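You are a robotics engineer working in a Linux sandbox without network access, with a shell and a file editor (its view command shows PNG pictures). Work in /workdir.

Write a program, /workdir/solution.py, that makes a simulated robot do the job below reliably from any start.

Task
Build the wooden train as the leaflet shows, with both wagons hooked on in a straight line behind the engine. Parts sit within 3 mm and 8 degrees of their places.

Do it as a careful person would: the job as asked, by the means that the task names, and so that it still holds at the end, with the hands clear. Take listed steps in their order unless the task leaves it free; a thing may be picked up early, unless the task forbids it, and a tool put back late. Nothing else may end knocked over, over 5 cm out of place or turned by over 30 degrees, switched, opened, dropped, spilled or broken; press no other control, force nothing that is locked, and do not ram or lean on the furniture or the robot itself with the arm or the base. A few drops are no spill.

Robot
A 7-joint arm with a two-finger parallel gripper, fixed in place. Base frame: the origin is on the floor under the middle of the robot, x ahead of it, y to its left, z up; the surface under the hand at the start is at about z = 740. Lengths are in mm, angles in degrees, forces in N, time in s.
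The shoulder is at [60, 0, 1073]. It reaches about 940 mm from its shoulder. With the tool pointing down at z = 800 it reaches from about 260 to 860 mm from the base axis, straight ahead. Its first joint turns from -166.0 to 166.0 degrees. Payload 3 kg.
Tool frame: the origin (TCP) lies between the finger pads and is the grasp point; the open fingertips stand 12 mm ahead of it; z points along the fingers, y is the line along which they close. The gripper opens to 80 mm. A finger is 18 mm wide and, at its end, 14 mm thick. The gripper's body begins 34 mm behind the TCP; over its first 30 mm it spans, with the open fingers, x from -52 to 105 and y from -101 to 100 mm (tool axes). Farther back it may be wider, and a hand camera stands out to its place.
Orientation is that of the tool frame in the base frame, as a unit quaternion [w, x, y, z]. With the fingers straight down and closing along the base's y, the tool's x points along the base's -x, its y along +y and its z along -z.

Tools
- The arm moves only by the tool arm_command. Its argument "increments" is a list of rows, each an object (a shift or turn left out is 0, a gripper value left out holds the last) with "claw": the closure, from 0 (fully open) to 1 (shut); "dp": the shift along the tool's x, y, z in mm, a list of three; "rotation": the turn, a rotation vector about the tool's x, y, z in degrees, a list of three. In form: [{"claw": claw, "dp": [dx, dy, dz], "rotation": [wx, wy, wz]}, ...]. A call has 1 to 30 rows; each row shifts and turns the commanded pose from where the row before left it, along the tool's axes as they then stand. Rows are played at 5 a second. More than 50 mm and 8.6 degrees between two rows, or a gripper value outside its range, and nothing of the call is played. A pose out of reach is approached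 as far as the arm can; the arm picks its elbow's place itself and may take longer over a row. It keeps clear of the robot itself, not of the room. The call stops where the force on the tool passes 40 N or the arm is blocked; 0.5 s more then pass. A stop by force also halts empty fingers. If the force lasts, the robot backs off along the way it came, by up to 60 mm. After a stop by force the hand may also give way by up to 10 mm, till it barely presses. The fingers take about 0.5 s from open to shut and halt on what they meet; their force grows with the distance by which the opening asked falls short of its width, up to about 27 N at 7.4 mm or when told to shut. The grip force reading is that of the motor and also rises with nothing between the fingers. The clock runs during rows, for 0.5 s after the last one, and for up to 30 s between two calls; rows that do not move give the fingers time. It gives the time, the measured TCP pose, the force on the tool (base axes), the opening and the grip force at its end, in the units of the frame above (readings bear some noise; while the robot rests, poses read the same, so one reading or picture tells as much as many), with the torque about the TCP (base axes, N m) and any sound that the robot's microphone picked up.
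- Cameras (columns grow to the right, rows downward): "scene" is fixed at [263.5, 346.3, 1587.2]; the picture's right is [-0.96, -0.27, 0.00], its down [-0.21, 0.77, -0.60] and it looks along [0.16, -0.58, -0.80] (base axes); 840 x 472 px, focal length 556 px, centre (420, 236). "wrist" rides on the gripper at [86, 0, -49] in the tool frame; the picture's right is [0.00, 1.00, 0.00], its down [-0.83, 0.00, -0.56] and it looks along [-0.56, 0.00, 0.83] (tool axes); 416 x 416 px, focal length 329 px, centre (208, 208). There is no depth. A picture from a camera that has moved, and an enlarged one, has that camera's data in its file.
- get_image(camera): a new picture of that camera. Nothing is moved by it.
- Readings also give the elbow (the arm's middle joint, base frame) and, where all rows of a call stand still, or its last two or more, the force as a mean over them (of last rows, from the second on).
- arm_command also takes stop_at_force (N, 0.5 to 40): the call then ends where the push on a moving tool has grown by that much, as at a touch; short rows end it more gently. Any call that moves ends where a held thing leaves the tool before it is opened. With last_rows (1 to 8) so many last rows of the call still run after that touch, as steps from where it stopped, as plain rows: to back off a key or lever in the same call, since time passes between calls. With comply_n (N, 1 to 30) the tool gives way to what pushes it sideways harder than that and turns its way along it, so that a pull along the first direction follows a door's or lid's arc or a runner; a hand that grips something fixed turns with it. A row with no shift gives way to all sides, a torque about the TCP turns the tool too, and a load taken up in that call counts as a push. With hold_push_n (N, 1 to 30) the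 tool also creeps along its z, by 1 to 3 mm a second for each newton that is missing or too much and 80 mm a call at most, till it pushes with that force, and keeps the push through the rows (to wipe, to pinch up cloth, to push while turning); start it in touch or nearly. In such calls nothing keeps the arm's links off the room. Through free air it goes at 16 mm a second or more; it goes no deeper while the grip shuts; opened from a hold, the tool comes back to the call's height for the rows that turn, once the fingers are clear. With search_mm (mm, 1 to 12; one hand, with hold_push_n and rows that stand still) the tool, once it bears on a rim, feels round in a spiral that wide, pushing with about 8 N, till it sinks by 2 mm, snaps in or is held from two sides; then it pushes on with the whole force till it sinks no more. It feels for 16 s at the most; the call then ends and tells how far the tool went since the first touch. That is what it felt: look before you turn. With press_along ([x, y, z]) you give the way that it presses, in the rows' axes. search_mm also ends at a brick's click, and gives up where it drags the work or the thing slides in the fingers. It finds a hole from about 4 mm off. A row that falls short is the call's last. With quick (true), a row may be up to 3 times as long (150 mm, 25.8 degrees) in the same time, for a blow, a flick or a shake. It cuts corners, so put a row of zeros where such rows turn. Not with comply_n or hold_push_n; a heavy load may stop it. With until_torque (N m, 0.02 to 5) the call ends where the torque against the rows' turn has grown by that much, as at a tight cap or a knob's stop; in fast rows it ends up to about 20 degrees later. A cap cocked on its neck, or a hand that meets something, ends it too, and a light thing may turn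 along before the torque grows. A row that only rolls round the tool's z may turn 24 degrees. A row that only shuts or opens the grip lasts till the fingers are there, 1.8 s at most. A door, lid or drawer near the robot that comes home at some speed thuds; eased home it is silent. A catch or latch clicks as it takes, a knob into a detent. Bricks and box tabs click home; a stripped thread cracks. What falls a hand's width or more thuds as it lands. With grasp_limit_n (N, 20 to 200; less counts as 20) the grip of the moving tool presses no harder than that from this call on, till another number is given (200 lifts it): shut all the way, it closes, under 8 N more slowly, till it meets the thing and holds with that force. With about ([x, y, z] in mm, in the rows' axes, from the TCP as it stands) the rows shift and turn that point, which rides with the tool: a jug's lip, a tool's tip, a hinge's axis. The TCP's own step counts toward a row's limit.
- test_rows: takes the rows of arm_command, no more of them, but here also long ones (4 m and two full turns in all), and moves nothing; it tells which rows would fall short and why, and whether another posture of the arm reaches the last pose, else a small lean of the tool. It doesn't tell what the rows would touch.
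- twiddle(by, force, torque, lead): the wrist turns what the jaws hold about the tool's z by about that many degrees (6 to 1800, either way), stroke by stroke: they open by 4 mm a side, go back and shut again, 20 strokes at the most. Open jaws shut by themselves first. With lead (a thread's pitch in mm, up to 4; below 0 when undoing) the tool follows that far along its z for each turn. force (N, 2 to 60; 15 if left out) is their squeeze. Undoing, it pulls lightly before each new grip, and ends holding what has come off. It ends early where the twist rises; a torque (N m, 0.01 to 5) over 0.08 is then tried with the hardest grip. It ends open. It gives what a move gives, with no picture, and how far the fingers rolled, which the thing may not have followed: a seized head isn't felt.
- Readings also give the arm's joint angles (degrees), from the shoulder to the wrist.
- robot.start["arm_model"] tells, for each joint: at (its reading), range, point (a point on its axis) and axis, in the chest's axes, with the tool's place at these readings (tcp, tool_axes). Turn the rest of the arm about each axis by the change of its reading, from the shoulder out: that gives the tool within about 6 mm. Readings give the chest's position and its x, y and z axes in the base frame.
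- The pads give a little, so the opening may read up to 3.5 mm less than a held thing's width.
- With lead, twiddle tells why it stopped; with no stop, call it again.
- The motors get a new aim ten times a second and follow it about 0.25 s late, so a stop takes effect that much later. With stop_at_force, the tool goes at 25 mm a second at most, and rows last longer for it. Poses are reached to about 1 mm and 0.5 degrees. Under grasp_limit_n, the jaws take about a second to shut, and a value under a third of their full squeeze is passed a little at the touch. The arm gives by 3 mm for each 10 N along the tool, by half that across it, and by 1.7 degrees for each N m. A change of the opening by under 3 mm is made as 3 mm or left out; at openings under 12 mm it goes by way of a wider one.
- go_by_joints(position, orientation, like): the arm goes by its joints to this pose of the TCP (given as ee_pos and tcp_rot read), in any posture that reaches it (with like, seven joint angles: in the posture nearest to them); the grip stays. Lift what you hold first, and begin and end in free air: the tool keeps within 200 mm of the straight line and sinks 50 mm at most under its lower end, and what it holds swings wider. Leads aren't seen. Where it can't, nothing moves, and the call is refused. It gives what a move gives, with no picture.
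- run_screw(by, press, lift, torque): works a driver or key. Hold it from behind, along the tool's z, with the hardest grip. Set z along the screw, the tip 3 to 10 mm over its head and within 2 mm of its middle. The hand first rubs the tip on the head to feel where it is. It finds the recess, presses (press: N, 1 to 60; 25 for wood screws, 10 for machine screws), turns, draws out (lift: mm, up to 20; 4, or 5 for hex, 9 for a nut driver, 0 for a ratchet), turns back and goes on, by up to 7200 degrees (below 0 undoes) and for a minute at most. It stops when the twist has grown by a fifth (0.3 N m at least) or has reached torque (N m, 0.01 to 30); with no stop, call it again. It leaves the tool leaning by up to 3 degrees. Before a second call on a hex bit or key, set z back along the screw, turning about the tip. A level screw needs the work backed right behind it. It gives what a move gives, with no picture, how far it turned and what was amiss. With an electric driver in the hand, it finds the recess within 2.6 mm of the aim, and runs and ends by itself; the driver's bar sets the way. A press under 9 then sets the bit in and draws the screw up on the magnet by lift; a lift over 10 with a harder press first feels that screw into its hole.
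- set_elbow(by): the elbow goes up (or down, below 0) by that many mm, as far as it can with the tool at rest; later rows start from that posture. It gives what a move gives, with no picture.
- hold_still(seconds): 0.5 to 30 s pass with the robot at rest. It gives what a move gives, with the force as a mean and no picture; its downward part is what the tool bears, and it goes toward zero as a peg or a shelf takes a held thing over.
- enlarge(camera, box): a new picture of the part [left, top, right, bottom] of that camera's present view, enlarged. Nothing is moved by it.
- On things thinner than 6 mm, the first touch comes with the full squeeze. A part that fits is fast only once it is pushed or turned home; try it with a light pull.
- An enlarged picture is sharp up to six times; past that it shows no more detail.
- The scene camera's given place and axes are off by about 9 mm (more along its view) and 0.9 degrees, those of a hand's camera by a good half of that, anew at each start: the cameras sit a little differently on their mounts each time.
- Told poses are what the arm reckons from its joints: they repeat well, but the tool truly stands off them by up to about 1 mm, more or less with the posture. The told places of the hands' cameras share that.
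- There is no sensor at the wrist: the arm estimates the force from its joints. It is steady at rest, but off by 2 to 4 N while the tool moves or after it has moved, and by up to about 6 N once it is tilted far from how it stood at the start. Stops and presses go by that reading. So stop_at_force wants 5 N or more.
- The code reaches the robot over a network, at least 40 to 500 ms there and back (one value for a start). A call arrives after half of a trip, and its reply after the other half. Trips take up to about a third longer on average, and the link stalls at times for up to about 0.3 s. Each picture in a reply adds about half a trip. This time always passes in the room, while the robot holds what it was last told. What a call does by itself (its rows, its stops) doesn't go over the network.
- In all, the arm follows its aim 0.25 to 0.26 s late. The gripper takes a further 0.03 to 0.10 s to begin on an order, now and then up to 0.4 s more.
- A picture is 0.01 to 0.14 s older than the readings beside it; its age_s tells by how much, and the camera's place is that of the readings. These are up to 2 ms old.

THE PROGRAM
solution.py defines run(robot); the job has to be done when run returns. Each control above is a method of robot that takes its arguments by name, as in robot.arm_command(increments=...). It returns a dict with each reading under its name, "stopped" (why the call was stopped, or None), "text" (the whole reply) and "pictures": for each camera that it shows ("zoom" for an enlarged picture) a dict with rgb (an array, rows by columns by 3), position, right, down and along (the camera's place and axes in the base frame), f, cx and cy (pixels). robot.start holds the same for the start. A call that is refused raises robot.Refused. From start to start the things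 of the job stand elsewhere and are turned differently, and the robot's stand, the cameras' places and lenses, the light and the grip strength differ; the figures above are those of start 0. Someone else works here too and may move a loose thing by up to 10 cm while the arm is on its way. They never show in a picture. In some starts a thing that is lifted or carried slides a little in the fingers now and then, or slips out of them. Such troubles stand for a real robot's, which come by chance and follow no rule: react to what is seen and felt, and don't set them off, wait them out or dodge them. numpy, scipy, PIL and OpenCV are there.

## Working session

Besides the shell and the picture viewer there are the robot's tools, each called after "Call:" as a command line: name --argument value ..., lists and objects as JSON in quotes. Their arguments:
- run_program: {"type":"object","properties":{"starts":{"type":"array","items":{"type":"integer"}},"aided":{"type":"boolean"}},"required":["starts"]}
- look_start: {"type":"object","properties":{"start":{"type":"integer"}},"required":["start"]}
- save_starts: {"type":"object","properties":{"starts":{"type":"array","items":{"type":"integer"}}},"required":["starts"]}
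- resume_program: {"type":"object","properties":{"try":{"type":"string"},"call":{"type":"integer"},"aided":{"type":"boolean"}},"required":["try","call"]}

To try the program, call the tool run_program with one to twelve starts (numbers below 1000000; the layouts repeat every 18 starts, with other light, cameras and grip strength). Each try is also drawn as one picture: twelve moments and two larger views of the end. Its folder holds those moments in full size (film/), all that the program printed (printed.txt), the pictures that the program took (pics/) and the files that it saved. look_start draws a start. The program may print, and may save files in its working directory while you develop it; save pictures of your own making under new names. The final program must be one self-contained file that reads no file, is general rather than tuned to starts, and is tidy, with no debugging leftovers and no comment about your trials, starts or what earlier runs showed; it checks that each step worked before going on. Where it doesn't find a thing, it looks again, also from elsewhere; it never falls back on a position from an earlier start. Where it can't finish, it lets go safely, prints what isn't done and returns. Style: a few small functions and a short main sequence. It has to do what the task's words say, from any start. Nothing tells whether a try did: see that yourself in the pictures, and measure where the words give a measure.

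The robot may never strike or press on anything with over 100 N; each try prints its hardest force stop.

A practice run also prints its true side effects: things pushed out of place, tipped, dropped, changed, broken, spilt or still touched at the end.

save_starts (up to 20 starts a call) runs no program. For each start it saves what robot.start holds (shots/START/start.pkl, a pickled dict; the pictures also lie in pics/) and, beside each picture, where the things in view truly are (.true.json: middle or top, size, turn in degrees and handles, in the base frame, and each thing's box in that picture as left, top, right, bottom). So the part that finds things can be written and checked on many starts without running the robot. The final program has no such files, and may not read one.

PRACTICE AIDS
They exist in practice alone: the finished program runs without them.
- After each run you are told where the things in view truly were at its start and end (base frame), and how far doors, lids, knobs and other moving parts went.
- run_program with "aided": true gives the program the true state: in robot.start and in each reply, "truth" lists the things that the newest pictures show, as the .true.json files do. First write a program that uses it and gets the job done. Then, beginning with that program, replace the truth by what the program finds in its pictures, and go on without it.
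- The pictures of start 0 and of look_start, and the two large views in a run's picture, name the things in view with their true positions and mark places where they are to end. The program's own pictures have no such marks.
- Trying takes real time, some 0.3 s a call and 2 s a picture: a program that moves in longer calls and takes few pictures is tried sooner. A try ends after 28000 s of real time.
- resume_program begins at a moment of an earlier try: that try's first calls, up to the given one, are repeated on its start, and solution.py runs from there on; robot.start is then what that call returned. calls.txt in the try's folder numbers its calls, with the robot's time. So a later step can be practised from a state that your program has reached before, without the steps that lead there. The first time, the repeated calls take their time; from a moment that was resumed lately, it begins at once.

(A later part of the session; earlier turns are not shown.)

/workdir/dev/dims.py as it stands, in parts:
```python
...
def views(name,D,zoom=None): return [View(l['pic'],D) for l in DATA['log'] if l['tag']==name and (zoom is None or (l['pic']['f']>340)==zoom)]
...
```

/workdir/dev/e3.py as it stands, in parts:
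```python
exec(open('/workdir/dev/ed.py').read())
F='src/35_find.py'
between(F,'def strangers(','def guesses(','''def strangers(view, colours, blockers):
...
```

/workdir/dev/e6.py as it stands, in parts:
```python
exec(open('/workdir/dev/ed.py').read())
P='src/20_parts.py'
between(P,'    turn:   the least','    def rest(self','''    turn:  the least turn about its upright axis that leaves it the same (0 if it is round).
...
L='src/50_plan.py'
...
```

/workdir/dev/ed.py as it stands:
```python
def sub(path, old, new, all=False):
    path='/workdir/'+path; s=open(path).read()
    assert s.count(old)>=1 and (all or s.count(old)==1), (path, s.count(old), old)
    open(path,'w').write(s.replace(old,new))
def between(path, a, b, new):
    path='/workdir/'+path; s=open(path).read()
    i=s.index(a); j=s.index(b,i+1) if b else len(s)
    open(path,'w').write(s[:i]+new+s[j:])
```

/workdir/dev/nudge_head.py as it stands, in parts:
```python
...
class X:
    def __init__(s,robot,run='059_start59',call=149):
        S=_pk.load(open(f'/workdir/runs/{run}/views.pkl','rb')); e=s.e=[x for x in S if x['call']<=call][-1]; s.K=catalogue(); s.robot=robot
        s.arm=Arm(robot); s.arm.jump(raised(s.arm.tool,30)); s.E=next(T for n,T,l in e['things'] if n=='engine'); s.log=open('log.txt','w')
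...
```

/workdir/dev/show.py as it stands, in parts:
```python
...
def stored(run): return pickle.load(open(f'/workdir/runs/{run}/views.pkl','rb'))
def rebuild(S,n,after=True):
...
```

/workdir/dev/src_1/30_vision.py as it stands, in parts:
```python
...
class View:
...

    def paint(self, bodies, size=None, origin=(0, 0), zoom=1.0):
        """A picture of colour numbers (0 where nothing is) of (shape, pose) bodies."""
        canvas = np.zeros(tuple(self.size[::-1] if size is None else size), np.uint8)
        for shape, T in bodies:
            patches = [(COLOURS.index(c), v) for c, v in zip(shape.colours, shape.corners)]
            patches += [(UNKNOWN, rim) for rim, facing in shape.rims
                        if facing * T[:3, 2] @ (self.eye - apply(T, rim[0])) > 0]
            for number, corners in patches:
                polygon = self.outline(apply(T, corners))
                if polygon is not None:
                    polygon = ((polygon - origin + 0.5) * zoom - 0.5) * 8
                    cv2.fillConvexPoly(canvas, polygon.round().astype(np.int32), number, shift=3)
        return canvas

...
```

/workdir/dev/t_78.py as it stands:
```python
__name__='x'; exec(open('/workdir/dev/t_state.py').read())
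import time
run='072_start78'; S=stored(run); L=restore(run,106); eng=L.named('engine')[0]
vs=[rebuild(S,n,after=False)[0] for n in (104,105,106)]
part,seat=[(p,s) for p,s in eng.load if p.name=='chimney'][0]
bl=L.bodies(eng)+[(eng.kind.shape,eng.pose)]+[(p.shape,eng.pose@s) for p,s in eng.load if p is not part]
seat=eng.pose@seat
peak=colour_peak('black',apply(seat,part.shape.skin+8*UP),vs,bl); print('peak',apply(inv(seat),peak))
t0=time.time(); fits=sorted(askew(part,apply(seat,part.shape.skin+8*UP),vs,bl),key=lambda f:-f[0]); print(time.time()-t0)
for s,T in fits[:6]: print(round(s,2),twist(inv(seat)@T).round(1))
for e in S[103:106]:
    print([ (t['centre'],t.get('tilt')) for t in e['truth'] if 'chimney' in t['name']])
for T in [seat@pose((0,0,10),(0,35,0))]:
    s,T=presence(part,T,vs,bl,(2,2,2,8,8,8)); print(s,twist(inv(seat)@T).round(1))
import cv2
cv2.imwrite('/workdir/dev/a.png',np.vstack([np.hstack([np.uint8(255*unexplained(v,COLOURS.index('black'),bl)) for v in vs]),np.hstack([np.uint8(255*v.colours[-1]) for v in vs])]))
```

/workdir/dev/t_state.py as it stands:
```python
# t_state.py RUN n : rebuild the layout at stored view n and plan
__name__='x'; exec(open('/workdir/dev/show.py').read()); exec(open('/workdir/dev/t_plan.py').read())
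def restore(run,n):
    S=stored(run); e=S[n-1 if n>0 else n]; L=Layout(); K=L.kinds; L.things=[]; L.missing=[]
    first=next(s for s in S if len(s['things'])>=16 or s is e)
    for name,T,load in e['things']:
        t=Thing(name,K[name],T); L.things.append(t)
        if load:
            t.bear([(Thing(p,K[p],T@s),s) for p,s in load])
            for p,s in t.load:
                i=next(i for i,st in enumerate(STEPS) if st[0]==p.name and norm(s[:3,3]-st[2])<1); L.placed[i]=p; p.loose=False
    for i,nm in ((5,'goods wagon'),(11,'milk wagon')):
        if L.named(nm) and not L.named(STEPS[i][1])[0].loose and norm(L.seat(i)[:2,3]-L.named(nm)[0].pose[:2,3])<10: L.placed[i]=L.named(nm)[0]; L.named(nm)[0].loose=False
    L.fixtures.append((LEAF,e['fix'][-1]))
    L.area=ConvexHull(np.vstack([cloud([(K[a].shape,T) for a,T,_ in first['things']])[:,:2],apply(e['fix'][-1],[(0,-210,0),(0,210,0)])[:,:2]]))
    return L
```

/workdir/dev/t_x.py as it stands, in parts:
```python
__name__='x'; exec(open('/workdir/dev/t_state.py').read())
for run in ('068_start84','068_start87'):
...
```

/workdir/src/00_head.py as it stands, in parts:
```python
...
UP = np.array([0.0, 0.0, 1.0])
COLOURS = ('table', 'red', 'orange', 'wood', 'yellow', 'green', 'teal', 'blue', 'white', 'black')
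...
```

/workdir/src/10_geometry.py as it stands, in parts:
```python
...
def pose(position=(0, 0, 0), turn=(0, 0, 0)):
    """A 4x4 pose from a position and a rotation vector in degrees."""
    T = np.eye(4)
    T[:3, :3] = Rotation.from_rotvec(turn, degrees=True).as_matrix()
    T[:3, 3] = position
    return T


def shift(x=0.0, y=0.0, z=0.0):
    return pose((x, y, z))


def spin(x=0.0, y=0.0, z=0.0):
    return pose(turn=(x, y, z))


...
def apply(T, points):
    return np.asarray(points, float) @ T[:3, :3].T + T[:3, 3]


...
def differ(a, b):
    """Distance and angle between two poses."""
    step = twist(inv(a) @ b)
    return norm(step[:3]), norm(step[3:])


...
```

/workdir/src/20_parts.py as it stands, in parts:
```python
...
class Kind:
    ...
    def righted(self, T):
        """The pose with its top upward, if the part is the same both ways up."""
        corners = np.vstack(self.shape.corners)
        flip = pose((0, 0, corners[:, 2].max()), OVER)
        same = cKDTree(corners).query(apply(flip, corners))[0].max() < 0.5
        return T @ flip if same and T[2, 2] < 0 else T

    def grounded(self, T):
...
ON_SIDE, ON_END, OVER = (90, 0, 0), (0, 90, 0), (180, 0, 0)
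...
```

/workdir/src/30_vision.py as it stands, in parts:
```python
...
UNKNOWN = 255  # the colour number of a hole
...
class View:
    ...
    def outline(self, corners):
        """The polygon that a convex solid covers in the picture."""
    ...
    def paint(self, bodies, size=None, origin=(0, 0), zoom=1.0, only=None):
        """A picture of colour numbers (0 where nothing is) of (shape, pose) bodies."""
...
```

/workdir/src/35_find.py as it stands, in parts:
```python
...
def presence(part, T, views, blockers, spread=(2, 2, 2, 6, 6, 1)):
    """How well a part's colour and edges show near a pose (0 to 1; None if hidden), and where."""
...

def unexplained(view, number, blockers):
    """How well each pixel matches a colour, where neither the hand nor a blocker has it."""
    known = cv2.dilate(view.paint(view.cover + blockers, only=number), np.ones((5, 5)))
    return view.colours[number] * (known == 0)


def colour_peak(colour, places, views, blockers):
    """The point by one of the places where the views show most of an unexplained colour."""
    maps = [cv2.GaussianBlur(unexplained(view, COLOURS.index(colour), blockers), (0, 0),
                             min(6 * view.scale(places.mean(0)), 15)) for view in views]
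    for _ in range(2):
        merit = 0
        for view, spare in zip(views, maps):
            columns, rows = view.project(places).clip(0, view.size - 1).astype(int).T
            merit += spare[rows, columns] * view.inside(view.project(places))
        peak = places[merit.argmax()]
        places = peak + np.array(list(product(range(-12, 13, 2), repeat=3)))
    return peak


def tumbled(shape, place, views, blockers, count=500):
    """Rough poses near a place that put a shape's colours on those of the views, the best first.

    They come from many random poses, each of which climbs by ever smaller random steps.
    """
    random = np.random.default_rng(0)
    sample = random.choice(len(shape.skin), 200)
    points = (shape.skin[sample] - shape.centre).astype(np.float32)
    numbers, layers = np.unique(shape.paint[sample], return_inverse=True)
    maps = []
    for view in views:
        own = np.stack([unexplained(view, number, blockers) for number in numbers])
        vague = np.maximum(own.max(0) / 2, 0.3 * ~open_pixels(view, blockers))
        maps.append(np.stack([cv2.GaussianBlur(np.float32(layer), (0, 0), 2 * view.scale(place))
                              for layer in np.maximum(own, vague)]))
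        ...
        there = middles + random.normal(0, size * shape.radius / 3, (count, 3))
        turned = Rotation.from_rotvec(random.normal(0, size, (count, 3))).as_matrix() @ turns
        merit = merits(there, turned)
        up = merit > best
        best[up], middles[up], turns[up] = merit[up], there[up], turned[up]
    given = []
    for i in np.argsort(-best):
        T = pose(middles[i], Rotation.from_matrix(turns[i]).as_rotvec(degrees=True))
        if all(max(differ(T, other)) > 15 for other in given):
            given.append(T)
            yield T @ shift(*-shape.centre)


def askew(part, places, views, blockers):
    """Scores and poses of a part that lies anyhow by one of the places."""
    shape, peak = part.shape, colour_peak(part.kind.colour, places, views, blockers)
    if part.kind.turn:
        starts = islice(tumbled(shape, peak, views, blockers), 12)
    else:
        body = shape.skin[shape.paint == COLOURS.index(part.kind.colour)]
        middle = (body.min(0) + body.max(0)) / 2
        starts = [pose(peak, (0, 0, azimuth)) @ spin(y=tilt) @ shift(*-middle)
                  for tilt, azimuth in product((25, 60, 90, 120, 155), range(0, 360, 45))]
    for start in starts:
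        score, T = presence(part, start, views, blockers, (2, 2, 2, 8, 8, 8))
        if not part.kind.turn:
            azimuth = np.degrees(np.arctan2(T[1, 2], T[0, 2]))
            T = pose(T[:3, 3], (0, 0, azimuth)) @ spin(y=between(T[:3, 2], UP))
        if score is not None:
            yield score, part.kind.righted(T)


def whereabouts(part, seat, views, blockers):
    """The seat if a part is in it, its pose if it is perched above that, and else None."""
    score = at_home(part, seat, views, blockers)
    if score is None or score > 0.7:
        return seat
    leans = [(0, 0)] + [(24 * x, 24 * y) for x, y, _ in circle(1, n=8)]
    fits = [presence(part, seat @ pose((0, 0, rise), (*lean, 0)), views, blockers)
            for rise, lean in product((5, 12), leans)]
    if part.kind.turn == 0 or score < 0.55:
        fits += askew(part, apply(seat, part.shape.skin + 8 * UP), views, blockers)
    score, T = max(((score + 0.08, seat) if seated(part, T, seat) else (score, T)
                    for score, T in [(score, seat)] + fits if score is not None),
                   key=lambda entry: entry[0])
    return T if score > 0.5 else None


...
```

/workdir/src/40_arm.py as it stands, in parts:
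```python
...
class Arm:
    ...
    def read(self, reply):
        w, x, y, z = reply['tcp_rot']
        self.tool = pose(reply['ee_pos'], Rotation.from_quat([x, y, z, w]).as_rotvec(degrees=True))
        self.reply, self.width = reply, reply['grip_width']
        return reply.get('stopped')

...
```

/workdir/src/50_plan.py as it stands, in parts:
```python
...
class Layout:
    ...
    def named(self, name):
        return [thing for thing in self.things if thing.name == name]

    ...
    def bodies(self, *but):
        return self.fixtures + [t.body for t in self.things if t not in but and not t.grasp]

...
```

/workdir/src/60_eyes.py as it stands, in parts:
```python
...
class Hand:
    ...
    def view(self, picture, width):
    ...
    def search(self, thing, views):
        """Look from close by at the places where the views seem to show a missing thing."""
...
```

View /workdir/dev/a.png

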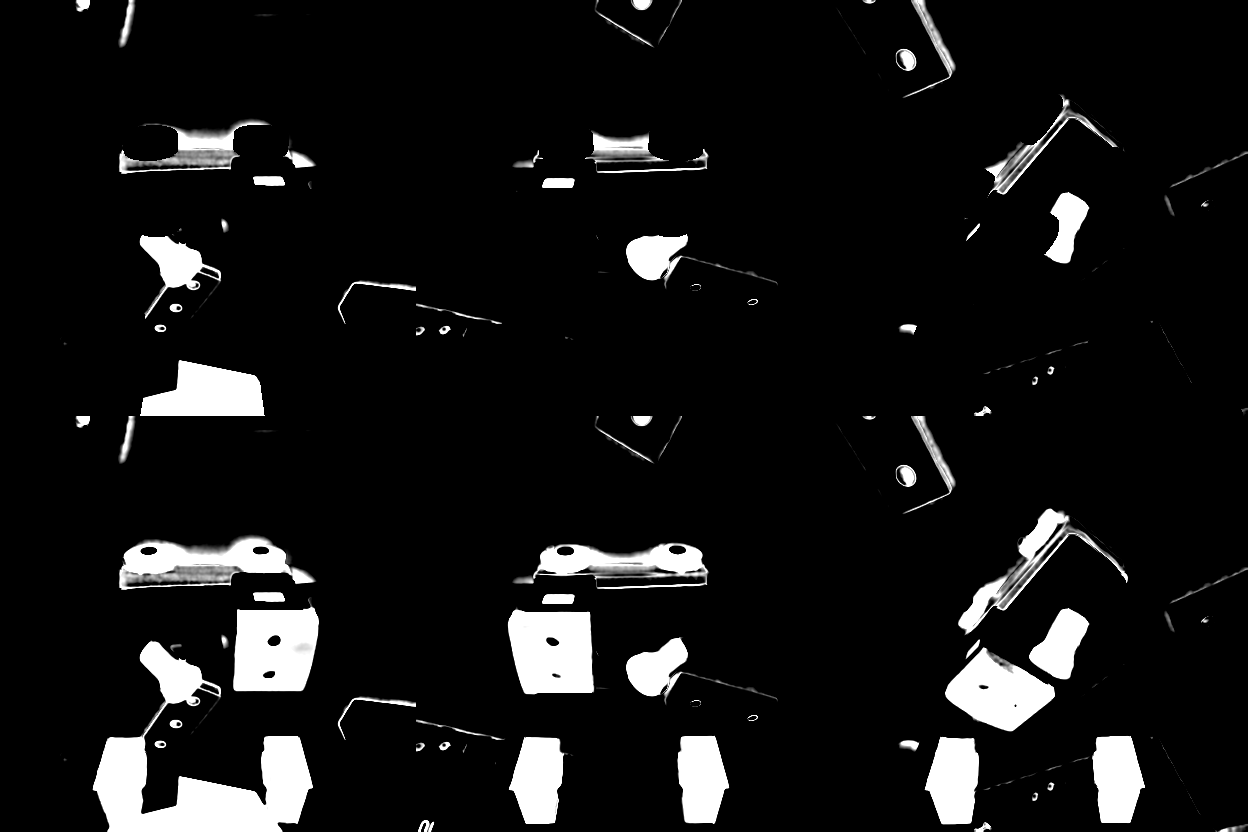

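```bash
cd /workdir; cat src/30_vision.py
```

```text
# ---------------------------------------------------------------- pictures

UNKNOWN = 255  # the colour number of a hole


def ramp(x, zero, one):
    return np.clip((x - zero) / (one - zero), 0, 1)


def tones(rgb):
    """Two logarithmic colour differences and the brightness of each pixel."""
    logs = np.log(cv2.GaussianBlur(np.asarray(rgb, np.float32), (0, 0), 1.0) + 8)
    r, g, b = cv2.split(logs)
    return cv2.merge([r - (g + b) / 2, 0.866 * (g - b), logs.max(2)])


def commonest_tint(pictures):
    """The colour that fills most of these pictures: that of the table."""
    tints = np.vstack([tones(p['rgb'])[::4, ::4, :2].reshape(-1, 2) for p in pictures])
    counts, xs, ys = np.histogram2d(*tints.T, bins=150, range=[(-1.5, 1.5)] * 2)
    i, j = np.unravel_index(cv2.GaussianBlur(counts, (0, 0), 2).argmax(), counts.shape)
    return np.array([xs[i], ys[j]]) + 0.01


def table_tone(tone, tint):
    """The table's tone all over a picture, carried on smoothly behind the things on it."""
    small = tone[4::8, 4::8]
    smooth = norm(small - cv2.blur(tone, (9, 9))[4::8, 4::8], axis=2) < 0.04

    def likeness(reference, *widths):
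        return smooth * np.exp(-np.sum(((small - reference) / widths) ** 2, 2) / 2) + 1e-12

    mean = np.r_[tint, 0]
    for widths in ((0.03, 0.03, 99), (0.03, 0.03, 0.5), (0.03, 0.03, 0.3)):
        mean = np.average(small.reshape(-1, 3), 0, likeness(mean, *widths).ravel())
    field, gate = mean, likeness(mean, 0.04, 0.04, 0.3) > 0.1
    for _ in range(2):
        weight = gate * likeness(field, 0.04, 0.04, 0.25)
        mixed = cv2.GaussianBlur(np.dstack([small * weight[..., None], weight]), (0, 0), 5)
        field = (mixed[..., :3] + 0.05 * mean) / (mixed[..., 3:] + 0.05)
    return cv2.resize(field.astype(np.float32), tone.shape[1::-1])


def colour_maps(rgb, tint):
    """For each of COLOURS, how well each pixel matches it (0 to 1)."""
    tone = tones(rgb)
    x, y, level = cv2.split(tone - table_tone(tone, tint))
    strength, hue = cv2.cartToPolar(x, y, angleInDegrees=True)
    bluish = -0.7 * (x + y)

    def band(low, high, least, soft=8):
        off = np.abs(wrap(hue - (low + high) / 2)) - (high - low) / 2
        return ramp(off, soft, 0) * ramp(strength, 0.6 * least, least)

    pale = ramp(strength, 0.55, 0.4)
    white = np.maximum(ramp(bluish, 0.04, 0.09) * ramp(level, -0.6, -0.35), ramp(level, 0.15, 0.3))
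    dark = np.maximum(ramp(level, -0.6, -0.9), ramp(bluish, 0.03, 0.08) * ramp(level, -0.2, -0.45))
    maps = {'table': ramp(strength, 0.12, 0.06) * ramp(np.abs(level + 0.3), 0.7, 0.5),
            'red': band(-20, 10, 0.45), 'orange': band(16, 34, 0.45), 'wood': band(20, 50, 0.17),
            'yellow': band(42, 70, 0.35, 6), 'green': band(135, 176, 0.25),
            'teal': band(182, 203, 0.4), 'blue': band(203, 235, 0.6),
            'white': white * pale * ramp(bluish, -0.08, -0.02), 'black': dark * pale}
    return np.stack([maps[colour] for colour in COLOURS]).astype(np.float32)


class View:
    """A picture with its camera; `cover` lists (shape, pose) of the hand's things in view."""

    def __init__(self, picture, correction=np.eye(4), cover=(), tint=None):
        axes = np.c_[picture['right'], picture['down'], picture['along']]
        self.told = pose(picture['position'], Rotation.from_matrix(axes).as_rotvec(degrees=True))
        self.pose = self.told @ correction
        self.f = picture['f']
        self.centre = np.array([picture['cx'], picture['cy']]) - 0.5
        self.image = cv2.GaussianBlur(np.asarray(picture['rgb'], np.float32), (0, 0), 0.7)
        self.size = np.array(self.image.shape[1::-1])
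        self.cover = list(cover)
        self.colours = None if tint is None else colour_maps(picture['rgb'], tint)

    @property
    def eye(self):
        return self.pose[:3, 3]

    def project(self, points):
        local = (points - self.eye) @ self.pose[:3, :3]
        return self.centre + self.f * local[..., :2] / np.maximum(local[..., 2:], 1e-3)

    def inside(self, pixels, margin=3):
        return np.all((pixels >= margin) & (pixels <= self.size - 1 - margin), axis=-1)

    def ground(self, pixels, z=TABLE):
        """Where the rays of these pixels meet the level plane at height z."""
        flat = (np.asarray(pixels, float) - self.centre) / self.f
        rays = np.concatenate([flat, np.ones_like(flat[..., :1])], -1) @ self.pose[:3, :3].T
        return self.eye + rays * (z - self.eye[2]) / np.minimum(rays[..., 2:], -1e-3)

    def scale(self, point):
        """Pixels to the millimetre at a point."""
        return self.f / max((point - self.eye) @ self.pose[:3, 2], 1.0)

    def outline(self, corners):
        """The polygon that a convex solid covers in the picture."""
        depth = (corners - self.eye) @ self.pose[:3, 2] - 20
        if depth.min() < 0:
            ahead, behind = np.meshgrid(np.flatnonzero(depth > 0), np.flatnonzero(depth <= 0))
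            a, b = corners[ahead.ravel()], corners[behind.ravel()]
            share = (depth[ahead] / (depth[ahead] - depth[behind])).reshape(-1, 1)
            corners = np.vstack([corners[depth > 0], a + (b - a) * share])
        if len(corners) < 3:
            return None
        return cv2.convexHull(self.project(corners).astype(np.float32))[:, 0]

    def paint(self, bodies, size=None, origin=(0, 0), zoom=1.0, only=None):
        """A picture of colour numbers (0 where nothing is) of (shape, pose) bodies."""
        canvas = np.zeros(tuple(self.size[::-1] if size is None else size), np.uint8)
        for shape, T in bodies:
            patches = [(COLOURS.index(c), v) for c, v in zip(shape.colours, shape.corners)]
            patches += [(UNKNOWN, rim) for rim, facing in shape.rims
                        if facing * T[:3, 2] @ (self.eye - apply(T, rim[0])) > 0]
            for number, corners in patches:
                polygon = self.outline(apply(T, corners)) if only in (None, number) else None
                if polygon is not None:
                    polygon = ((polygon - origin + 0.5) * zoom - 0.5) * 8
                    cv2.fillConvexPoly(canvas, polygon.round().astype(np.int32), number, shift=3)
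        return canvas

    def steps(self, pixels, normals, reach):
        """Offset and strength of the best colour step along each normal, within reach."""
        s = np.arange(-np.ceil(reach) - 1, np.ceil(reach) + 1.1, 0.5)
        line = pixels[:, None] + normals[:, None] * s[:, None]
        aside = normals[:, None, ::-1] * (1, -1)
        profile = sum(cv2.remap(self.image, (line + k * aside).astype(np.float32), None,
                                cv2.INTER_LINEAR, borderMode=cv2.BORDER_REPLICATE)
                      for k in (-1, 0, 1)) / 3
        change = profile[:, 2:] - profile[:, :-2]
        grey = change.mean(2)
        step = np.sqrt(grey ** 2 + 3 * np.sum((change - grey[..., None]) ** 2, 2))
        step /= profile[:, 1:-1].mean(2) + 50
        before, at, after, s = step[:, :-2], step[:, 1:-1], step[:, 2:], s[2:-2]
        merit = (at >= before) * (at >= after) * np.minimum(at, 0.2) * np.exp(-(s / reach) ** 2)
        best = np.arange(len(pixels)), merit.argmax(1)
        bend = np.minimum(before[best] - 2 * at[best] + after[best], -1e-6)
        offset = s[best[1]] + 0.25 * np.clip((before[best] - after[best]) / bend, -1, 1)
        return offset, ramp(at[best], 0.02, 0.07) * (merit[best] > 0)


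# ---------------------------------------------------------------- fitting models to edges

ROUGH = 7, 5, 4, 3, 2  # how far off edges are sought, round by round, from a rough guess


def in_sight(points, shape, T, view, blockers):
    """Numbers of those of a shape's points that show in the view, and their share of all that
    the shape itself doesn't hide."""
    chosen = np.flatnonzero(~shape.hides(points, apply(inv(T), view.eye)))
    count = max(len(chosen), 1)
    chosen = chosen[view.inside(view.project(apply(T, points[chosen])))]
    for margin, bodies in ((-1.0, view.cover), (0.3, blockers)):
        for other, where in bodies:
            local, eye = apply(inv(where) @ T, points[chosen]), apply(inv(where), view.eye)
            aside = norm(np.cross(unit(local - eye), other.centre - eye), axis=1)
            if np.any(aside < other.radius):
                chosen = chosen[~other.hides(local, eye, margin)]
    return chosen, len(chosen) / count


def visible_edges(shape, T, view, blockers):
    """Like in_sight, for the points of the shape's outline and sharp edges."""
    sight = unit(apply(inv(T), view.eye) - shape.edge)
    left, right = np.sum(sight * shape.left, 1), np.sum(sight * shape.right, 1)
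    edges = np.flatnonzero((left * right < 0) | (shape.sharp & (left > 0.1) & (right > 0.1)))
    chosen, share = in_sight(shape.edge[edges], shape, T, view, blockers)
    return edges[chosen], share


def match_edges(shape, T, view, chosen, reach):
    """For edge points: their places, offsets to the picture's edges (px), weights, and how
    the offsets change per mm of the points' movement."""
    points = apply(T, shape.edge[chosen])
    pixels = view.project(points)
    along = unit(view.project(points + 0.1 * shape.tangent[chosen] @ T[:3, :3].T) - pixels)
    normals = along[:, ::-1] * (-1, 1)
    offset, strength = view.steps(pixels, normals, reach)
    slope = np.stack([np.sum((view.project(points + 0.01 * axis) - pixels) * normals, 1) * 100
                      for axis in np.eye(3)], 1)
    return points, offset, strength, slope


def motion_rows(points, slope, frame):
    """How the offsets change with a shift and turn about the axes of a frame."""
    local = slope @ frame[:3, :3]
    return np.c_[local, np.radians(np.cross(apply(inv(frame), points), local))]


def fit(shape, T, views, blockers, spread, axes=np.eye(4), reaches=(4, 2.5, 1.5, 1, 0.7)):
    """Move a pose to where the shape's edges meet those of the pictures.

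    spread is how far it may be off along and about the given axes. Returns the pose, the share
    of its visible edges that were found in the last view, and the share of edges that is visible.
    """
    frame = axes.copy()
    frame[:3, 3] = apply(T, shape.centre)
    prior, change, start = np.diag(1 / np.square(spread)), np.zeros(6), inv(frame) @ T
    seen_at, support, share = None, 0.0, 0.0
    for reach in reaches:
        if seen_at is None or norm(change - seen_at) > 1.5:
            seen_at = change.copy()
            sights = [(view, *visible_edges(shape, T, view, blockers)) for view in views]
            sights = [sight for sight in sights if len(sight[1]) >= 12]
            if not sights:
                return T, 0.0, 0.0
            share = max(sight[2] for sight in sights)
        normal, right = prior.copy(), -prior @ change
        moved = frame @ pose(change[:3], change[3:])
        for view, chosen, _ in sights:
            pixels = max(2.0, reach * view.scale(frame[:3, 3]))
            points, offset, strength, slope = match_edges(shape, T, view, chosen, pixels)
            rows = motion_rows(points, slope, moved)
            weight = strength / (1 + (2.5 * offset / pixels) ** 2) ** 2
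            normal += rows.T @ (rows * weight[:, None])
            right += rows.T @ (weight * offset)
            support = np.mean((strength > 0.3) & (np.abs(offset) < 0.6 * pixels))
        change = change + np.linalg.solve(normal, right)
        T = frame @ pose(change[:3], change[3:]) @ start
    return T, support, share
```

```bash
cd /workdir; cat >> dev/t_78.py <<'E'
t0=time.time(); sts=list(islice(tumbled(part.shape,peak,vs,bl),8)); print(time.time()-t0)
for T0 in sts:
    s,T=presence(part,T0,vs,bl,(2,2,2,8,8,8)); d=lambda T:(apply(inv(seat),T[:3,3]).round(1),(inv(seat)@T)[:3,2].round(2)); print(s and round(s,2),d(T0),d(T))
E
timeout 300 python3 dev/t_78.py | tail -9; grep -n "ASTRAY" runs/0[5-7]*/log.txt | cut -c1-150
```

```text
2.1662344932556152
0.44 (array([46.5,  2.6, 21.8]), array([-0.85, -0.11,  0.52])) (array([45.9,  2.5, 20.8]), array([-0.82, -0.12,  0.56]))
0.43 (array([45.9,  1.5, 21.7]), array([-0.84, -0.09,  0.53])) (array([45.9,  2.1, 21. ]), array([-0.83, -0.11,  0.55]))
0.45 (array([47.3,  2.6, 18.1]), array([-0.8 , -0.1 ,  0.59])) (array([48.2,  2.9, 18. ]), array([-0.81, -0.11,  0.58]))
0.47 (array([47.7,  3.8, 18.1]), array([-0.82, -0.12,  0.56])) (array([49.1,  3. , 18.2]), array([-0.84, -0.1 ,  0.54]))
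0.48 (array([48.5,  1.2, 18.4]), array([-0.83, -0.07,  0.55])) (array([49.4,  2.4, 18. ]), array([-0.84, -0.08,  0.53]))
0.46 (array([47.7,  3.8, 18.5]), array([-0.81, -0.12,  0.57])) (array([48.6,  3.4, 18.5]), array([-0.83, -0.12,  0.55]))
0.42 (array([47.1,  4.1, 24.7]), array([-0.89, -0.18,  0.41])) (array([47.5,  4.5, 24.7]), array([-0.9, -0.2,  0.4]))
0.43 (array([46.2,  3.1, 21.1]), array([-0.83, -0.12,  0.55])) (array([45.8,  2.7, 20.6]), array([-0.81, -0.12,  0.57]))
runs/054_start1/log.txt:211:[205 t304] ASTRAY dome False
runs/054_start17/log.txt:252:[249 t378] ASTRAY dome False
runs/054_start17/log.txt:619:[593 t791] ASTRAY chimney False
runs/054_start17/log.txt:620:[593 t791] ASTRAY dome False
runs/054_start9/log.txt:332:[314 t444] ASTRAY dome False
runs/055_start1/log.txt:348:[351 t590] ASTRAY dome False
runs/055_start8/log.txt:163:[160 t255] ASTRAY dome [-2.8, -0.9, 7.1, -18.5, 18.7, -0.0]
runs/055_start8/log.txt:178:[176 t298] ASTRAY dome [-2.5, -1.0, 6.9, -18.6, 18.5, -0.0]
runs/055_start8/log.txt:193:[192 t337] ASTRAY dome [-2.4, -1.2, 6.8, -18.8, 18.0, -0.1]
runs/055_start8/log.txt:208:[208 t379] ASTRAY dome [-2.6, -1.2, 7.0, -18.7, 18.8, 0.0]
runs/055_start8/log.txt:223:[225 t424] ASTRAY dome [-2.3, -1.1, 6.8, -18.3, 18.0, -0.2]
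runs/055_start8/log.txt:238:[241 t466] ASTRAY dome [-2.5, -0.9, 6.9, -18.1, 18.2, -0.1]
runs/055_start9/log.txt:142:[136 t247] ASTRAY dome False
runs/056_start1/log.txt:340:[322 t507] ASTRAY chimney False
runs/056_start8/log.txt:354:[345 t554] ASTRAY chimney False
runs/057_start1/log.txt:123:[126 t227] ASTRAY dome False
runs/057_start1/log.txt:229:[254 t467] ASTRAY dome False
runs/057_start16/log.txt:218:[211 t284] ASTRAY dome False
runs/057_start16/log.txt:276:[272 t403] ASTRAY dome False
runs/057_start16/log.txt:1114:[1057 t1393] ASTRAY dome False
runs/057_start16/log.txt:1174:[1119 t1526] ASTRAY dome False
runs/057_start8/log.txt:227:[218 t350] ASTRAY dome False
runs/057_start8/log.txt:332:[348 t586] ASTRAY dome False
runs/057_start8/log.txt:475:[491 t866] ASTRAY dome False
runs/057_start8/log.txt:680:[690 t1212] ASTRAY dome False
runs/057_start9/log.txt:279:[266 t421] ASTRAY dome False
runs/057_start9/log.txt:464:[449 t851] ASTRAY dome False
runs/058_start1/log.txt:294:[313 t533] ASTRAY chimney [-3.7, -1.0, 7.0, -20.8, 20.8, 0.1]
runs/058_start1/log.txt:295:[313 t533] ASTRAY dome False
runs/058_start1/log.txt:311:[333 t592] ASTRAY chimney [-2.6, -0.2, 6.2, -18.8, 19.2, 0.1]
runs/058_start1/log.txt:331:[354 t639] ASTRAY chimney [-2.3, -1.3, 6.3, -21.2, 18.6, -0.4]
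runs/058_start1/log.txt:539:[551 t959] ASTRAY chimney False
runs/058_start1/log.txt:540:[551 t959] ASTRAY dome False
runs/058_start16/log.txt:123:[118 t185] ASTRAY chimney False
runs/058_start16/log.txt:206:[197 t323] ASTRAY chimney False
runs/058_start16/log.txt:347:[341 t592] ASTRAY chimney [-2.0, -1.8, 6.6, -19.2, 18.3, -0.2]
runs/058_start16/log.txt:392:[388 t687] ASTRAY chimney False
runs/058_start8/log.txt:251:[245 t445] ASTRAY chimney False
runs/058_start9/log.txt:316:[306 t544] ASTRAY chimney False
runs/059_start60/log.txt:151:[145 t277] ASTRAY chimney [1.3, -2.6, 6.6, -20.4, -19.6, -0.1]
runs/059_start61/log.txt:149:[140 t270] ASTRAY chimney False
runs/059_start61/log.txt:289:[271 t584] ASTRAY chimney False
runs/059_start61/log.txt:290:[271 t584] ASTRAY dome False
runs/067_start72/log.txt:265:[252 t456] ASTRAY chimney False
runs/067_start72/log.txt:266:[252 t456] ASTRAY dome False
runs/067_start73/log.txt:189:[183 t329] ASTRAY chimney False
runs/067_start73/log.txt:190:[183 t329] ASTRAY dome False
runs/067_start73/log.txt:623:[583 t980] ASTRAY chimney False
runs/067_start73/log.txt:624:[583 t980] ASTRAY dome False
runs/067_start80/log.txt:860:[860 t1716] ASTRAY churn [7.3, -3.1, 8.4, 33.7, 3.0, -166.7]
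runs/067_start80/log.txt:900:[894 t1778] ASTRAY churn [-5.7, 0.2, 6.7, 0.2, 34.7, -0.1]
runs/067_start80/log.txt:954:[939 t1864] ASTRAY dome [-2.7, -1.3, 12.8, 13.9, 25.5, -1.7]
runs/067_start80/log.txt:996:[982 t1962] ASTRAY chimney False
runs/067_start80/log.txt:997:[982 t1962] ASTRAY dome False
runs/068_start88/log.txt:152:[144 t297] ASTRAY chimney False
runs/068_start88/log.txt:321:[317 t723] ASTRAY roof [2.2, -0.7, 6.3, -0.3, 24.5, 0.9]
runs/068_start89/log.txt:164:[156 t317] ASTRAY roof False
runs/068_start89/log.txt:165:[156 t317] ASTRAY chimney False
runs/071_start89/log.txt:25:[35 t335] ASTRAY roof [-12.9, 6.1, 5.1, -2.2, -25.9, 9.3]
runs/072_start78/log.txt:123:[116 t194] ASTRAY chimney False
runs/072_start78/log.txt:246:[268 t484] ASTRAY chimney False
runs/072_start79/log.txt:223:[204 t354] ASTRAY chimney False
runs/072_start79/log.txt:224:[204 t354] ASTRAY dome False
runs/072_start88/log.txt:126:[119 t224] ASTRAY chimney False
runs/072_start88/log.txt:311:[305 t662] ASTRAY chimney False
```

```bash
cd /workdir; cp -r src dev/src_6; python3 - <<'E'
exec(open('/workdir/dev/ed.py').read())
sub('src/35_find.py',"""    known = cv2.dilate(view.paint(view.cover + blockers, only=number), np.ones((5, 5)))
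    return view.colours[number] * (known == 0)""","""    known = np.isin(view.paint(blockers + view.cover), (number, UNKNOWN))
    return view.colours[number] * (cv2.dilate(np.uint8(known), np.ones((5, 5))) == 0)""")
sub('src/30_vision.py',"zoom=1.0, only=None):","zoom=1.0):")
sub('src/30_vision.py',"self.outline(apply(T, corners)) if only in (None, number) else None","self.outline(apply(T, corners))")
E
timeout 300 python3 dev/t_78.py; timeout 300 python3 dev/t_ask.py
```

```text
peak [20.38862402 -2.70287157 39.57570389]
3.736557722091675
0.44 [  8.1   2.6  13.7   5.8  26.2 -22.9]
0.43 [ 15.2   8.2  12.2  14.1  22.2 -62.3]
0.43 [  26.2    9.4   11.7   25.6   16.7 -111.2]
0.43 [ 30.4  20.7  26.7  60.1  40.7 -98.8]
0.42 [ 34.1 -29.3  38.9 -88.2  54.4  88.1]
0.42 [  25.1  -15.4   65.4 -133.7   89.7   32.9]
[([236.0, 613.0, 824.0], 40)]
[([236.0, 613.0, 824.0], 40)]
[([236.0, 613.0, 824.0], 40)]
0.6816638088989285 [-3.3  0.3 10.7  3.9 39.3 -0.3]
2.35957407951355
0.48 (array([45.6, -2.7, 14.5]), array([-0.76,  0.06,  0.65])) (array([47.1, -1.4, 14.4]), array([-0.79,  0.04,  0.61]))
0.44 (array([44.7, -3.1, 13.5]), array([-0.74,  0.05,  0.67])) (array([44.7, -4.1, 12.3]), array([-0.73,  0.07,  0.68]))
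0.45 (array([42.8, -2.9, 12.1]), array([-0.69,  0.05,  0.72])) (array([43.1, -3.5, 10.3]), array([-0.66,  0.06,  0.75]))
0.48 (array([44.3, -2.5, 13.2]), array([-0.74,  0.05,  0.67])) (array([44.4, -1.3, 10.8]), array([-0.73,  0.03,  0.68]))
0.45 (array([43.3, -3.9, 13.1]), array([-0.7 ,  0.07,  0.71])) (array([42.9, -4.3, 11.4]), array([-0.65,  0.06,  0.76]))
0.49 (array([45.8, -1.3, 14.6]), array([-0.77,  0.02,  0.64])) (array([47.7,  0.5, 15. ]), array([-0.8 , -0.02,  0.59]))
0.48 (array([44.6, -1.7, 13.1]), array([-0.73,  0.03,  0.68])) (array([44.8, -0.9, 11. ]), array([-0.72,  0.01,  0.69]))
0.47 (array([46.3, -3. , 15.4]), array([-0.8 ,  0.05,  0.6 ])) (array([47.6, -3. , 14.3]), array([-0.81,  0.06,  0.59]))
4.114580392837524 [(0.78, [555, -612, 775, 58, -62, -78]), (0.69, [556, -612, 775, -61, -57, 72]), (0.5, [558, -611, 778, 68, -70, -73]), (0.44, [551, -606, 783, 73, -52, -77]), (0.42, [556, -609, 784, -58, -76, 65]), (0.44, [516, -611, 788, 89, 86, 51])]
2.7553279399871826 [(0.82, [555, -611, 774, 58, -62, -78]), (0.59, [557, -607, 777, -61, -64, 72]), (0.47, [560, -609, 786, 70, -76, -68]), (0.36, [557, -606, 786, -55, -56, 78]), (0.4, [514, -608, 791, 95, 89, 49]), (0.39, [560, -604, 791, 91, -70, -69])]
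3.1096925735473633 [(0.89, [543, 373, 818, -28, 17, 136]), (0.9, [543, 373, 818, -13, -22, -40]), (0.55, [543, 377, 827, 55, 156, -23]), (0.61, [542, 372, 818, -19, -30, -36]), (0.68, [540, 377, 827, 154, -58, 31]), (0.61, [542, 378, 826, 56, 146, -31])]
```

```bash
cd /workdir; python3 - <<'E'
exec(open('/workdir/dev/ed.py').read())
sub('src/20_parts.py','''        """The pose with its top upward, if the part is the same both ways up."""
        corners = np.vstack(self.shape.corners)
        flip = pose((0, 0, corners[:, 2].max()), OVER)
        same = cKDTree(corners).query(apply(flip, corners))[0].max() < 0.5
        return T @ flip if same and T[2, 2] < 0 else T
''','''        """The plainest of the poses that look like T: top upward, a round part leaning to +x."""
        corners = np.vstack(self.shape.corners)
        flip = pose((0, 0, corners[:, 2].max()), OVER)
        if T[2, 2] < 0 and cKDTree(corners).query(apply(flip, corners))[0].max() < 0.5:
            T = T @ flip
        if self.turn:
            return T
        azimuth = np.degrees(np.arctan2(T[1, 2], T[0, 2]))
        return pose(T[:3, 3], (0, 0, azimuth)) @ spin(y=between(T[:3, 2], UP))
''')
sub('src/35_find.py','''def tumbled(shape, place, views, blockers, count=500):
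    """Rough poses near a place that put a shape's colours on those of the views, the best first.
''','''def tumbled(part, place, views, blockers, count=500):
    """Rough poses near a place that put a part's colours on those of the views, the best first.
''')
sub('src/35_find.py','''    random = np.random.default_rng(0)
''','''    shape, random = part.shape, np.random.default_rng(0)
''')
sub('src/35_find.py','''        if all(max(differ(T, other)) > 15 for other in given):
            given.append(T)
            yield T @ shift(*-shape.centre)
''','''        T = part.kind.righted(T @ shift(*-shape.centre))
        if all(max(differ(T, other)) > 15 for other in given):
            given.append(T)
            yield T
''')
between('src/35_find.py','def askew(','def whereabouts(','''def askew(part, places, views, blockers):
    """Scores and poses of a part that lies anyhow by one of the places."""
    peak = colour_peak(part.kind.colour, places, views, blockers)
    for start in islice(tumbled(part, peak, views, blockers), 16):
        score, T = presence(part, start, views, blockers, (2, 2, 2, 8, 8, 8))
        if score is not None:
            yield score, part.kind.righted(T)


''')
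E
cat dev/ed.py; sed -n '/^def askew/,/^def whereabouts/p' src/35_find.py; sed -i 's/tumbled(part.shape,peak,vs,bl),8/tumbled(part,peak,vs,bl),12/' dev/t_78.py; timeout 300 python3 dev/t_78.py
```

```text
def sub(path, old, new, all=False):
    path='/workdir/'+path; s=open(path).read()
    assert s.count(old)>=1 and (all or s.count(old)==1), (path, s.count(old), old)
    open(path,'w').write(s.replace(old,new))
def between(path, a, b, new):
    path='/workdir/'+path; s=open(path).read()
    i=s.index(a); j=s.index(b,i+1) if b else len(s)
    open(path,'w').write(s[:i]+new+s[j:])
def askew(part, places, views, blockers):
    """Scores and poses of a part that lies anyhow by one of the places."""
    peak = colour_peak(part.kind.colour, places, views, blockers)
    for start in islice(tumbled(part, peak, views, blockers), 16):
        score, T = presence(part, start, views, blockers, (2, 2, 2, 8, 8, 8))
        if score is not None:
            yield score, part.kind.righted(T)


def whereabouts(part, seat, views, blockers):
peak [20.38862402 -2.70287157 39.57570389]
3.87863826751709
0.58 [-3.4  0.2 12.1  2.6 41.6 -6.1]
0.47 [ 47.1  -1.6  14.3 -77.6   1.9 158.9]
0.45 [ 39.7  -2.8   7.9 -49.5   0.3 171.3]
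0.43 [  47.1   14.3   34.5  110.5   29.5 -110.8]
0.43 [  47.8    7.1   24.    96.7   14.8 -134.4]
0.43 [  41.   -15.9   49.  -137.    43.3   76.3]
[([236.0, 613.0, 824.0], 40)]
[([236.0, 613.0, 824.0], 40)]
[([236.0, 613.0, 824.0], 40)]
0.6816638088989285 [-3.3  0.3 10.7  3.9 39.3 -0.3]
2.4728245735168457
0.47 (array([45.6, -2.7, 14.5]), array([-0.76,  0.06,  0.65])) (array([47.1, -1.6, 14.3]), array([-0.79,  0.04,  0.61]))
0.41 (array([48.2, -1.6, 21.3]), array([-0.91, -0.04,  0.42])) (array([48.7, -1.4, 20.8]), array([-0.9 , -0.05,  0.43]))
0.43 (array([47.7,  7.1, 24.4]), array([-0.9 , -0.29,  0.32])) (array([47.8,  7.1, 24. ]), array([-0.91, -0.28,  0.32]))
0.43 (array([ 37.7, -27.6,  43.6]), array([-0.57,  0.79, -0.23])) (array([ 37.5, -28. ,  43.6]), array([-0.55,  0.8 , -0.21]))
0.45 (array([37.8, -0.2,  9.4]), array([-0.52, -0.04,  0.86])) (array([39.7, -2.8,  7.9]), array([-0.53,  0.01,  0.85]))
0.42 (array([ 42.8, -21.3,  40.5]), array([-0.76,  0.63, -0.17])) (array([ 42.3, -22. ,  40.2]), array([-0.75,  0.65, -0.16]))
0.43 (array([47.1, 14.4, 32.7]), array([-0.86, -0.51,  0.06])) (array([47.1, 14.3, 34.5]), array([-0.87, -0.5 ,  0.  ]))
0.42 (array([ 31.3, -31.8,  46.9]), array([-0.34,  0.89, -0.32])) (array([ 31.9, -31.6,  46. ]), array([-0.37,  0.88, -0.3 ]))
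0.37 (array([ 45.1, -23.9,  33.3]), array([-0.8 ,  0.57,  0.18])) (array([ 45.3, -24.3,  34.8]), array([-0.8 ,  0.59,  0.11]))
0.42 (array([ 45.6, -15.9,  38.4]), array([-0.93,  0.35, -0.1 ])) (array([ 45.3, -16.2,  37.8]), array([-0.92,  0.37, -0.11]))
0.41 (array([ 34. , -23.2,  54.8]), array([-0.49,  0.68, -0.54])) (array([ 33.9, -22.4,  54.7]), array([-0.5 ,  0.68, -0.54]))
0.4 (array([44.4, 14.2, 43.5]), array([-0.79, -0.56, -0.26])) (array([45. , 14.5, 43. ]), array([-0.81, -0.54, -0.23]))
```

```bash
cd /workdir; python3 - <<'E'
exec(open('/workdir/dev/ed.py').read())
between('src/35_find.py','def unexplained(','def colour_peak(','''def unexplained(view, number, blockers):
    """How well each pixel matches a colour, where the hand and the blockers don't explain it."""
    painted = np.minimum(view.paint(blockers + view.cover), COLOURS.index('black'))
    same = cv2.dilate(np.uint8(painted == number), np.ones((5, 5)))
    return view.colours[number] * (1 - np.maximum(same, np.choose(painted, view.colours)))


''')
sub('src/35_find.py','''        score, T = presence(part, start, views, blockers, (2, 2, 2, 8, 8, 8))
        if score is not None:
''','''        score, T = presence(part, start, views, blockers, (2, 2, 2, 8, 8, 8))
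        if score is not None and score > 0.5:
            score, T = presence(part, T, views, blockers, (2, 2, 2, 8, 8, 8))
        if score is not None:
''')
E
timeout 300 python3 dev/t_78.py;  timeout 300 python3 dev/t_ask.py
```

```text
peak [19.51352536 -1.22281126 38.69563526]
4.3366827964782715
0.68 [-3.6  0.5 11.1  2.5 40.1 -5.9]
0.68 [-3.5  0.6 11.1  2.7 40.2 -6.5]
0.56 [  4.7   4.9   7.5   6.   29.3 -21.3]
0.49 [-6.2 -5.9 13.9 -3.5 48.4  8.5]
0.44 [ -2.3  12.6  15.7  15.6  47.7 -33.1]
0.44 [  31.7  -32.6   46.  -102.3   65.6   74.5]
[([236.0, 613.0, 824.0], 40)]
[([236.0, 613.0, 824.0], 40)]
[([236.0, 613.0, 824.0], 40)]
0.6816638088989285 [-3.3  0.3 10.7  3.9 39.3 -0.3]
2.291975498199463
0.68 (array([-2.8,  0.2, 11.1]), array([ 0.69, -0.08,  0.72])) (array([-3.5,  0.4, 11.1]), array([ 0.65, -0.07,  0.76]))
0.64 (array([0.3, 4.1, 9.9]), array([ 0.58, -0.25,  0.78])) (array([-2.5,  1.5, 10. ]), array([ 0.62, -0.12,  0.78]))
0.49 (array([-6. , -8.7, 15.8]), array([0.77, 0.2 , 0.61])) (array([-6.2, -5.9, 13.9]), array([0.74, 0.11, 0.66]))
0.4 (array([ 30.7, -10.2,  61.7]), array([-0.39,  0.27, -0.88])) (array([ 30.7, -10.3,  61.5]), array([-0.41,  0.28, -0.87]))
0.41 (array([ 37.2, -32.7,  38.9]), array([-0.52,  0.85, -0.07])) (array([ 37.4, -32.5,  40.6]), array([-0.51,  0.85, -0.15]))
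0.39 (array([31.6, -6.2, 61.3]), array([-0.41,  0.14, -0.9 ])) (array([30.8, -6.5, 61. ]), array([-0.43,  0.16, -0.89]))
0.38 (array([ 31.1, -16.8,  58. ]), array([-0.42,  0.47, -0.78])) (array([ 30.7, -17.2,  57.8]), array([-0.43,  0.48, -0.77]))
0.44 (array([ 30.8, -32.9,  46.5]), array([-0.35,  0.88, -0.31])) (array([ 31.7, -32.6,  46. ]), array([-0.39,  0.87, -0.3 ]))
0.41 (array([ 34.9, -20.5,  55.4]), array([-0.51,  0.63, -0.59])) (array([ 33.9, -20.6,  56.5]), array([-0.49,  0.62, -0.61]))
0.41 (array([32.6, -4.2, 60.1]), array([-0.5 ,  0.  , -0.87])) (array([30.9, -4.3, 60.6]), array([-0.46,  0.04, -0.89]))
0.39 (array([ 25. , -36.4,  31.7]), array([-0.18,  0.98,  0.08])) (array([ 26.3, -35.7,  31.2]), array([-0.23,  0.97,  0.08]))
0.44 (array([-1.8, 13.7, 16.2]), array([ 0.61, -0.48,  0.63])) (array([-2.3, 12.6, 15.7]), array([ 0.62, -0.44,  0.65]))
4.763989686965942 [(0.78, [555, -612, 775, 58, -62, -78]), (0.7, [555, -612, 775, -61, -57, 72]), (0.46, [554, -610, 783, 74, -69, -72]), (0.42, [557, -609, 784, -61, -77, 65]), (0.36, [554, -610, 772, -45, -50, 81]), (0.47, [516, -610, 787, 90, 86, 52])]
3.2906270027160645 [(0.82, [555, -611, 774, 58, -62, -78]), (0.62, [556, -608, 777, -61, -63, 71]), (0.44, [557, -606, 779, -66, -53, 82]), (0.47, [559, -610, 780, 69, -75, -70]), (0.48, [556, -603, 796, -70, -77, 66]), (0.48, [556, -607, 796, 78, -72, -71])]
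4.9229655265808105 [(0.89, [543, 373, 818, -28, 17, 136]), (0.9, [543, 373, 818, -13, -22, -40]), (0.64, [541, 375, 827, 53, 148, -18]), (0.9, [543, 373, 818, -13, -23, -40]), (0.71, [540, 376, 827, 153, -58, 32]), (0.77, [543, 373, 817, -12, -18, -39])]
```

```bash
cd /workdir; cat > dev/t_where.py <<'E'
__name__='x'; exec(open('/workdir/dev/t_state.py').read())
import re
for f in sorted(glob.glob('/workdir/runs/0[5-7]*/log.txt')):
    run=f.split('/')[-2]
    if run<'058' or not os.path.exists(f'/workdir/runs/{run}/views.pkl') or run.startswith(('071','070','069')): continue
    L_=open(f).read().split('\n'); S=None
    for i,l in enumerate(L_):
        m=re.match(r'\[(\d+) .*ASTRAY (\w+) (.*)',l)
        if not m or m[2] not in('dome','chimney','roof','churn'): continue
        loc=[x for x in L_[max(0,i-3):i] if 'locate' in x]
        if not loc: continue
        car=re.search(r'locate (.*) v\[',loc[-1])[1]; ns=eval(re.search(r'v(\[.*?\])',loc[-1])[1])
        try:
            S=S or stored(run); L=restore(run,ns[-1]); eng=L.named(car)[0]
            nx=[T for n,T,_ in S[min(ns[-1],len(S)-1)]['things'] if n==car]; eng.pose=nx[0] if nx else eng.pose
            vs=[rebuild(S,n,after=False)[0] for n in ns]
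            for part,seat in [(p,s) for p,s in eng.load if p.name==m[2]]:
                bl=L.bodies(eng)+[(eng.kind.shape,eng.pose)]+[(p.shape,eng.pose@s) for p,s in eng.load if p is not part]
                seat=eng.pose@seat; T=whereabouts(part,seat,vs,bl)
                d=lambda T:(apply(inv(seat),T[:3,3]).round().tolist(),round(between(T[:3,2],UP)))
                print(run,m[1],m[2],m[3][:36],'->','seat' if T is seat else T is not None and d(T),flush=True)
        except Exception as e: print(run,m[1],'ERR',repr(e)[:80])
E
timeout 560 python3 dev/t_where.py
```

```text
058_start1 313 chimney [-3.7, -1.0, 7.0, -20.8, 20.8, 0.1] -> ([-4.0, -2.0, 7.0], 30)
058_start1 313 dome False -> False
058_start1 333 chimney [-2.6, -0.2, 6.2, -18.8, 19.2, 0.1] -> ([-3.0, -2.0, 7.0], 30)
058_start1 354 chimney [-2.3, -1.3, 6.3, -21.2, 18.6, -0.4] -> ([-4.0, -2.0, 7.0], 30)
058_start1 551 chimney False -> False
058_start1 551 dome False -> False
058_start16 118 chimney False -> False
058_start16 197 chimney False -> False
058_start16 341 chimney [-2.0, -1.8, 6.6, -19.2, 18.3, -0.2] -> ([-2.0, -2.0, 7.0], 27)
058_start16 388 chimney False -> ([32.0, -1.0, 36.0], 160)
058_start8 245 chimney False -> ([39.0, 12.0, 26.0], 150)
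058_start9 306 chimney False -> False
059_start60 145 chimney [1.3, -2.6, 6.6, -20.4, -19.6, -0.1] -> ([1.0, -3.0, 7.0], 28)
059_start61 140 chimney False -> False
059_start61 271 chimney False -> False
059_start61 271 dome False -> False
067_start72 252 chimney False -> False
067_start72 252 dome False -> ([19.0, -1.0, 24.0], 161)
067_start73 183 chimney False -> ([0.0, 18.0, -3.0], 140)
067_start73 183 dome False -> False
067_start73 583 chimney False -> False
067_start73 583 dome False -> False
067_start80 860 churn [7.3, -3.1, 8.4, 33.7, 3.0, -166.7] -> seat
067_start80 860 churn [7.3, -3.1, 8.4, 33.7, 3.0, -166.7] -> seat
067_start80 860 churn [7.3, -3.1, 8.4, 33.7, 3.0, -166.7] -> ([3.0, -1.0, 5.0], 18)
067_start80 894 churn [-5.7, 0.2, 6.7, 0.2, 34.7, -0.1] -> seat
067_start80 894 churn [-5.7, 0.2, 6.7, 0.2, 34.7, -0.1] -> seat
067_start80 894 churn [-5.7, 0.2, 6.7, 0.2, 34.7, -0.1] -> ([-6.0, 0.0, 7.0], 35)
067_start80 939 dome [-2.7, -1.3, 12.8, 13.9, 25.5, -1.7] -> ([-4.0, -1.0, 13.0], 32)
067_start80 982 chimney False -> False
067_start80 982 dome False -> ([21.0, 13.0, 13.0], 158)
068_start89 156 roof False -> ([-13.0, 6.0, 5.0], 25)
068_start89 156 chimney False -> ([49.0, 16.0, -11.0], 11)
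072_start78 116 chimney False -> False
072_start78 268 chimney False -> ([-3.0, 0.0, 11.0], 40)
072_start79 204 chimney False -> False
072_start79 204 dome False -> False
072_start88 119 chimney False -> ([-13.0, 2.0, -15.0], 134)
072_start88 305 chimney False -> False
```

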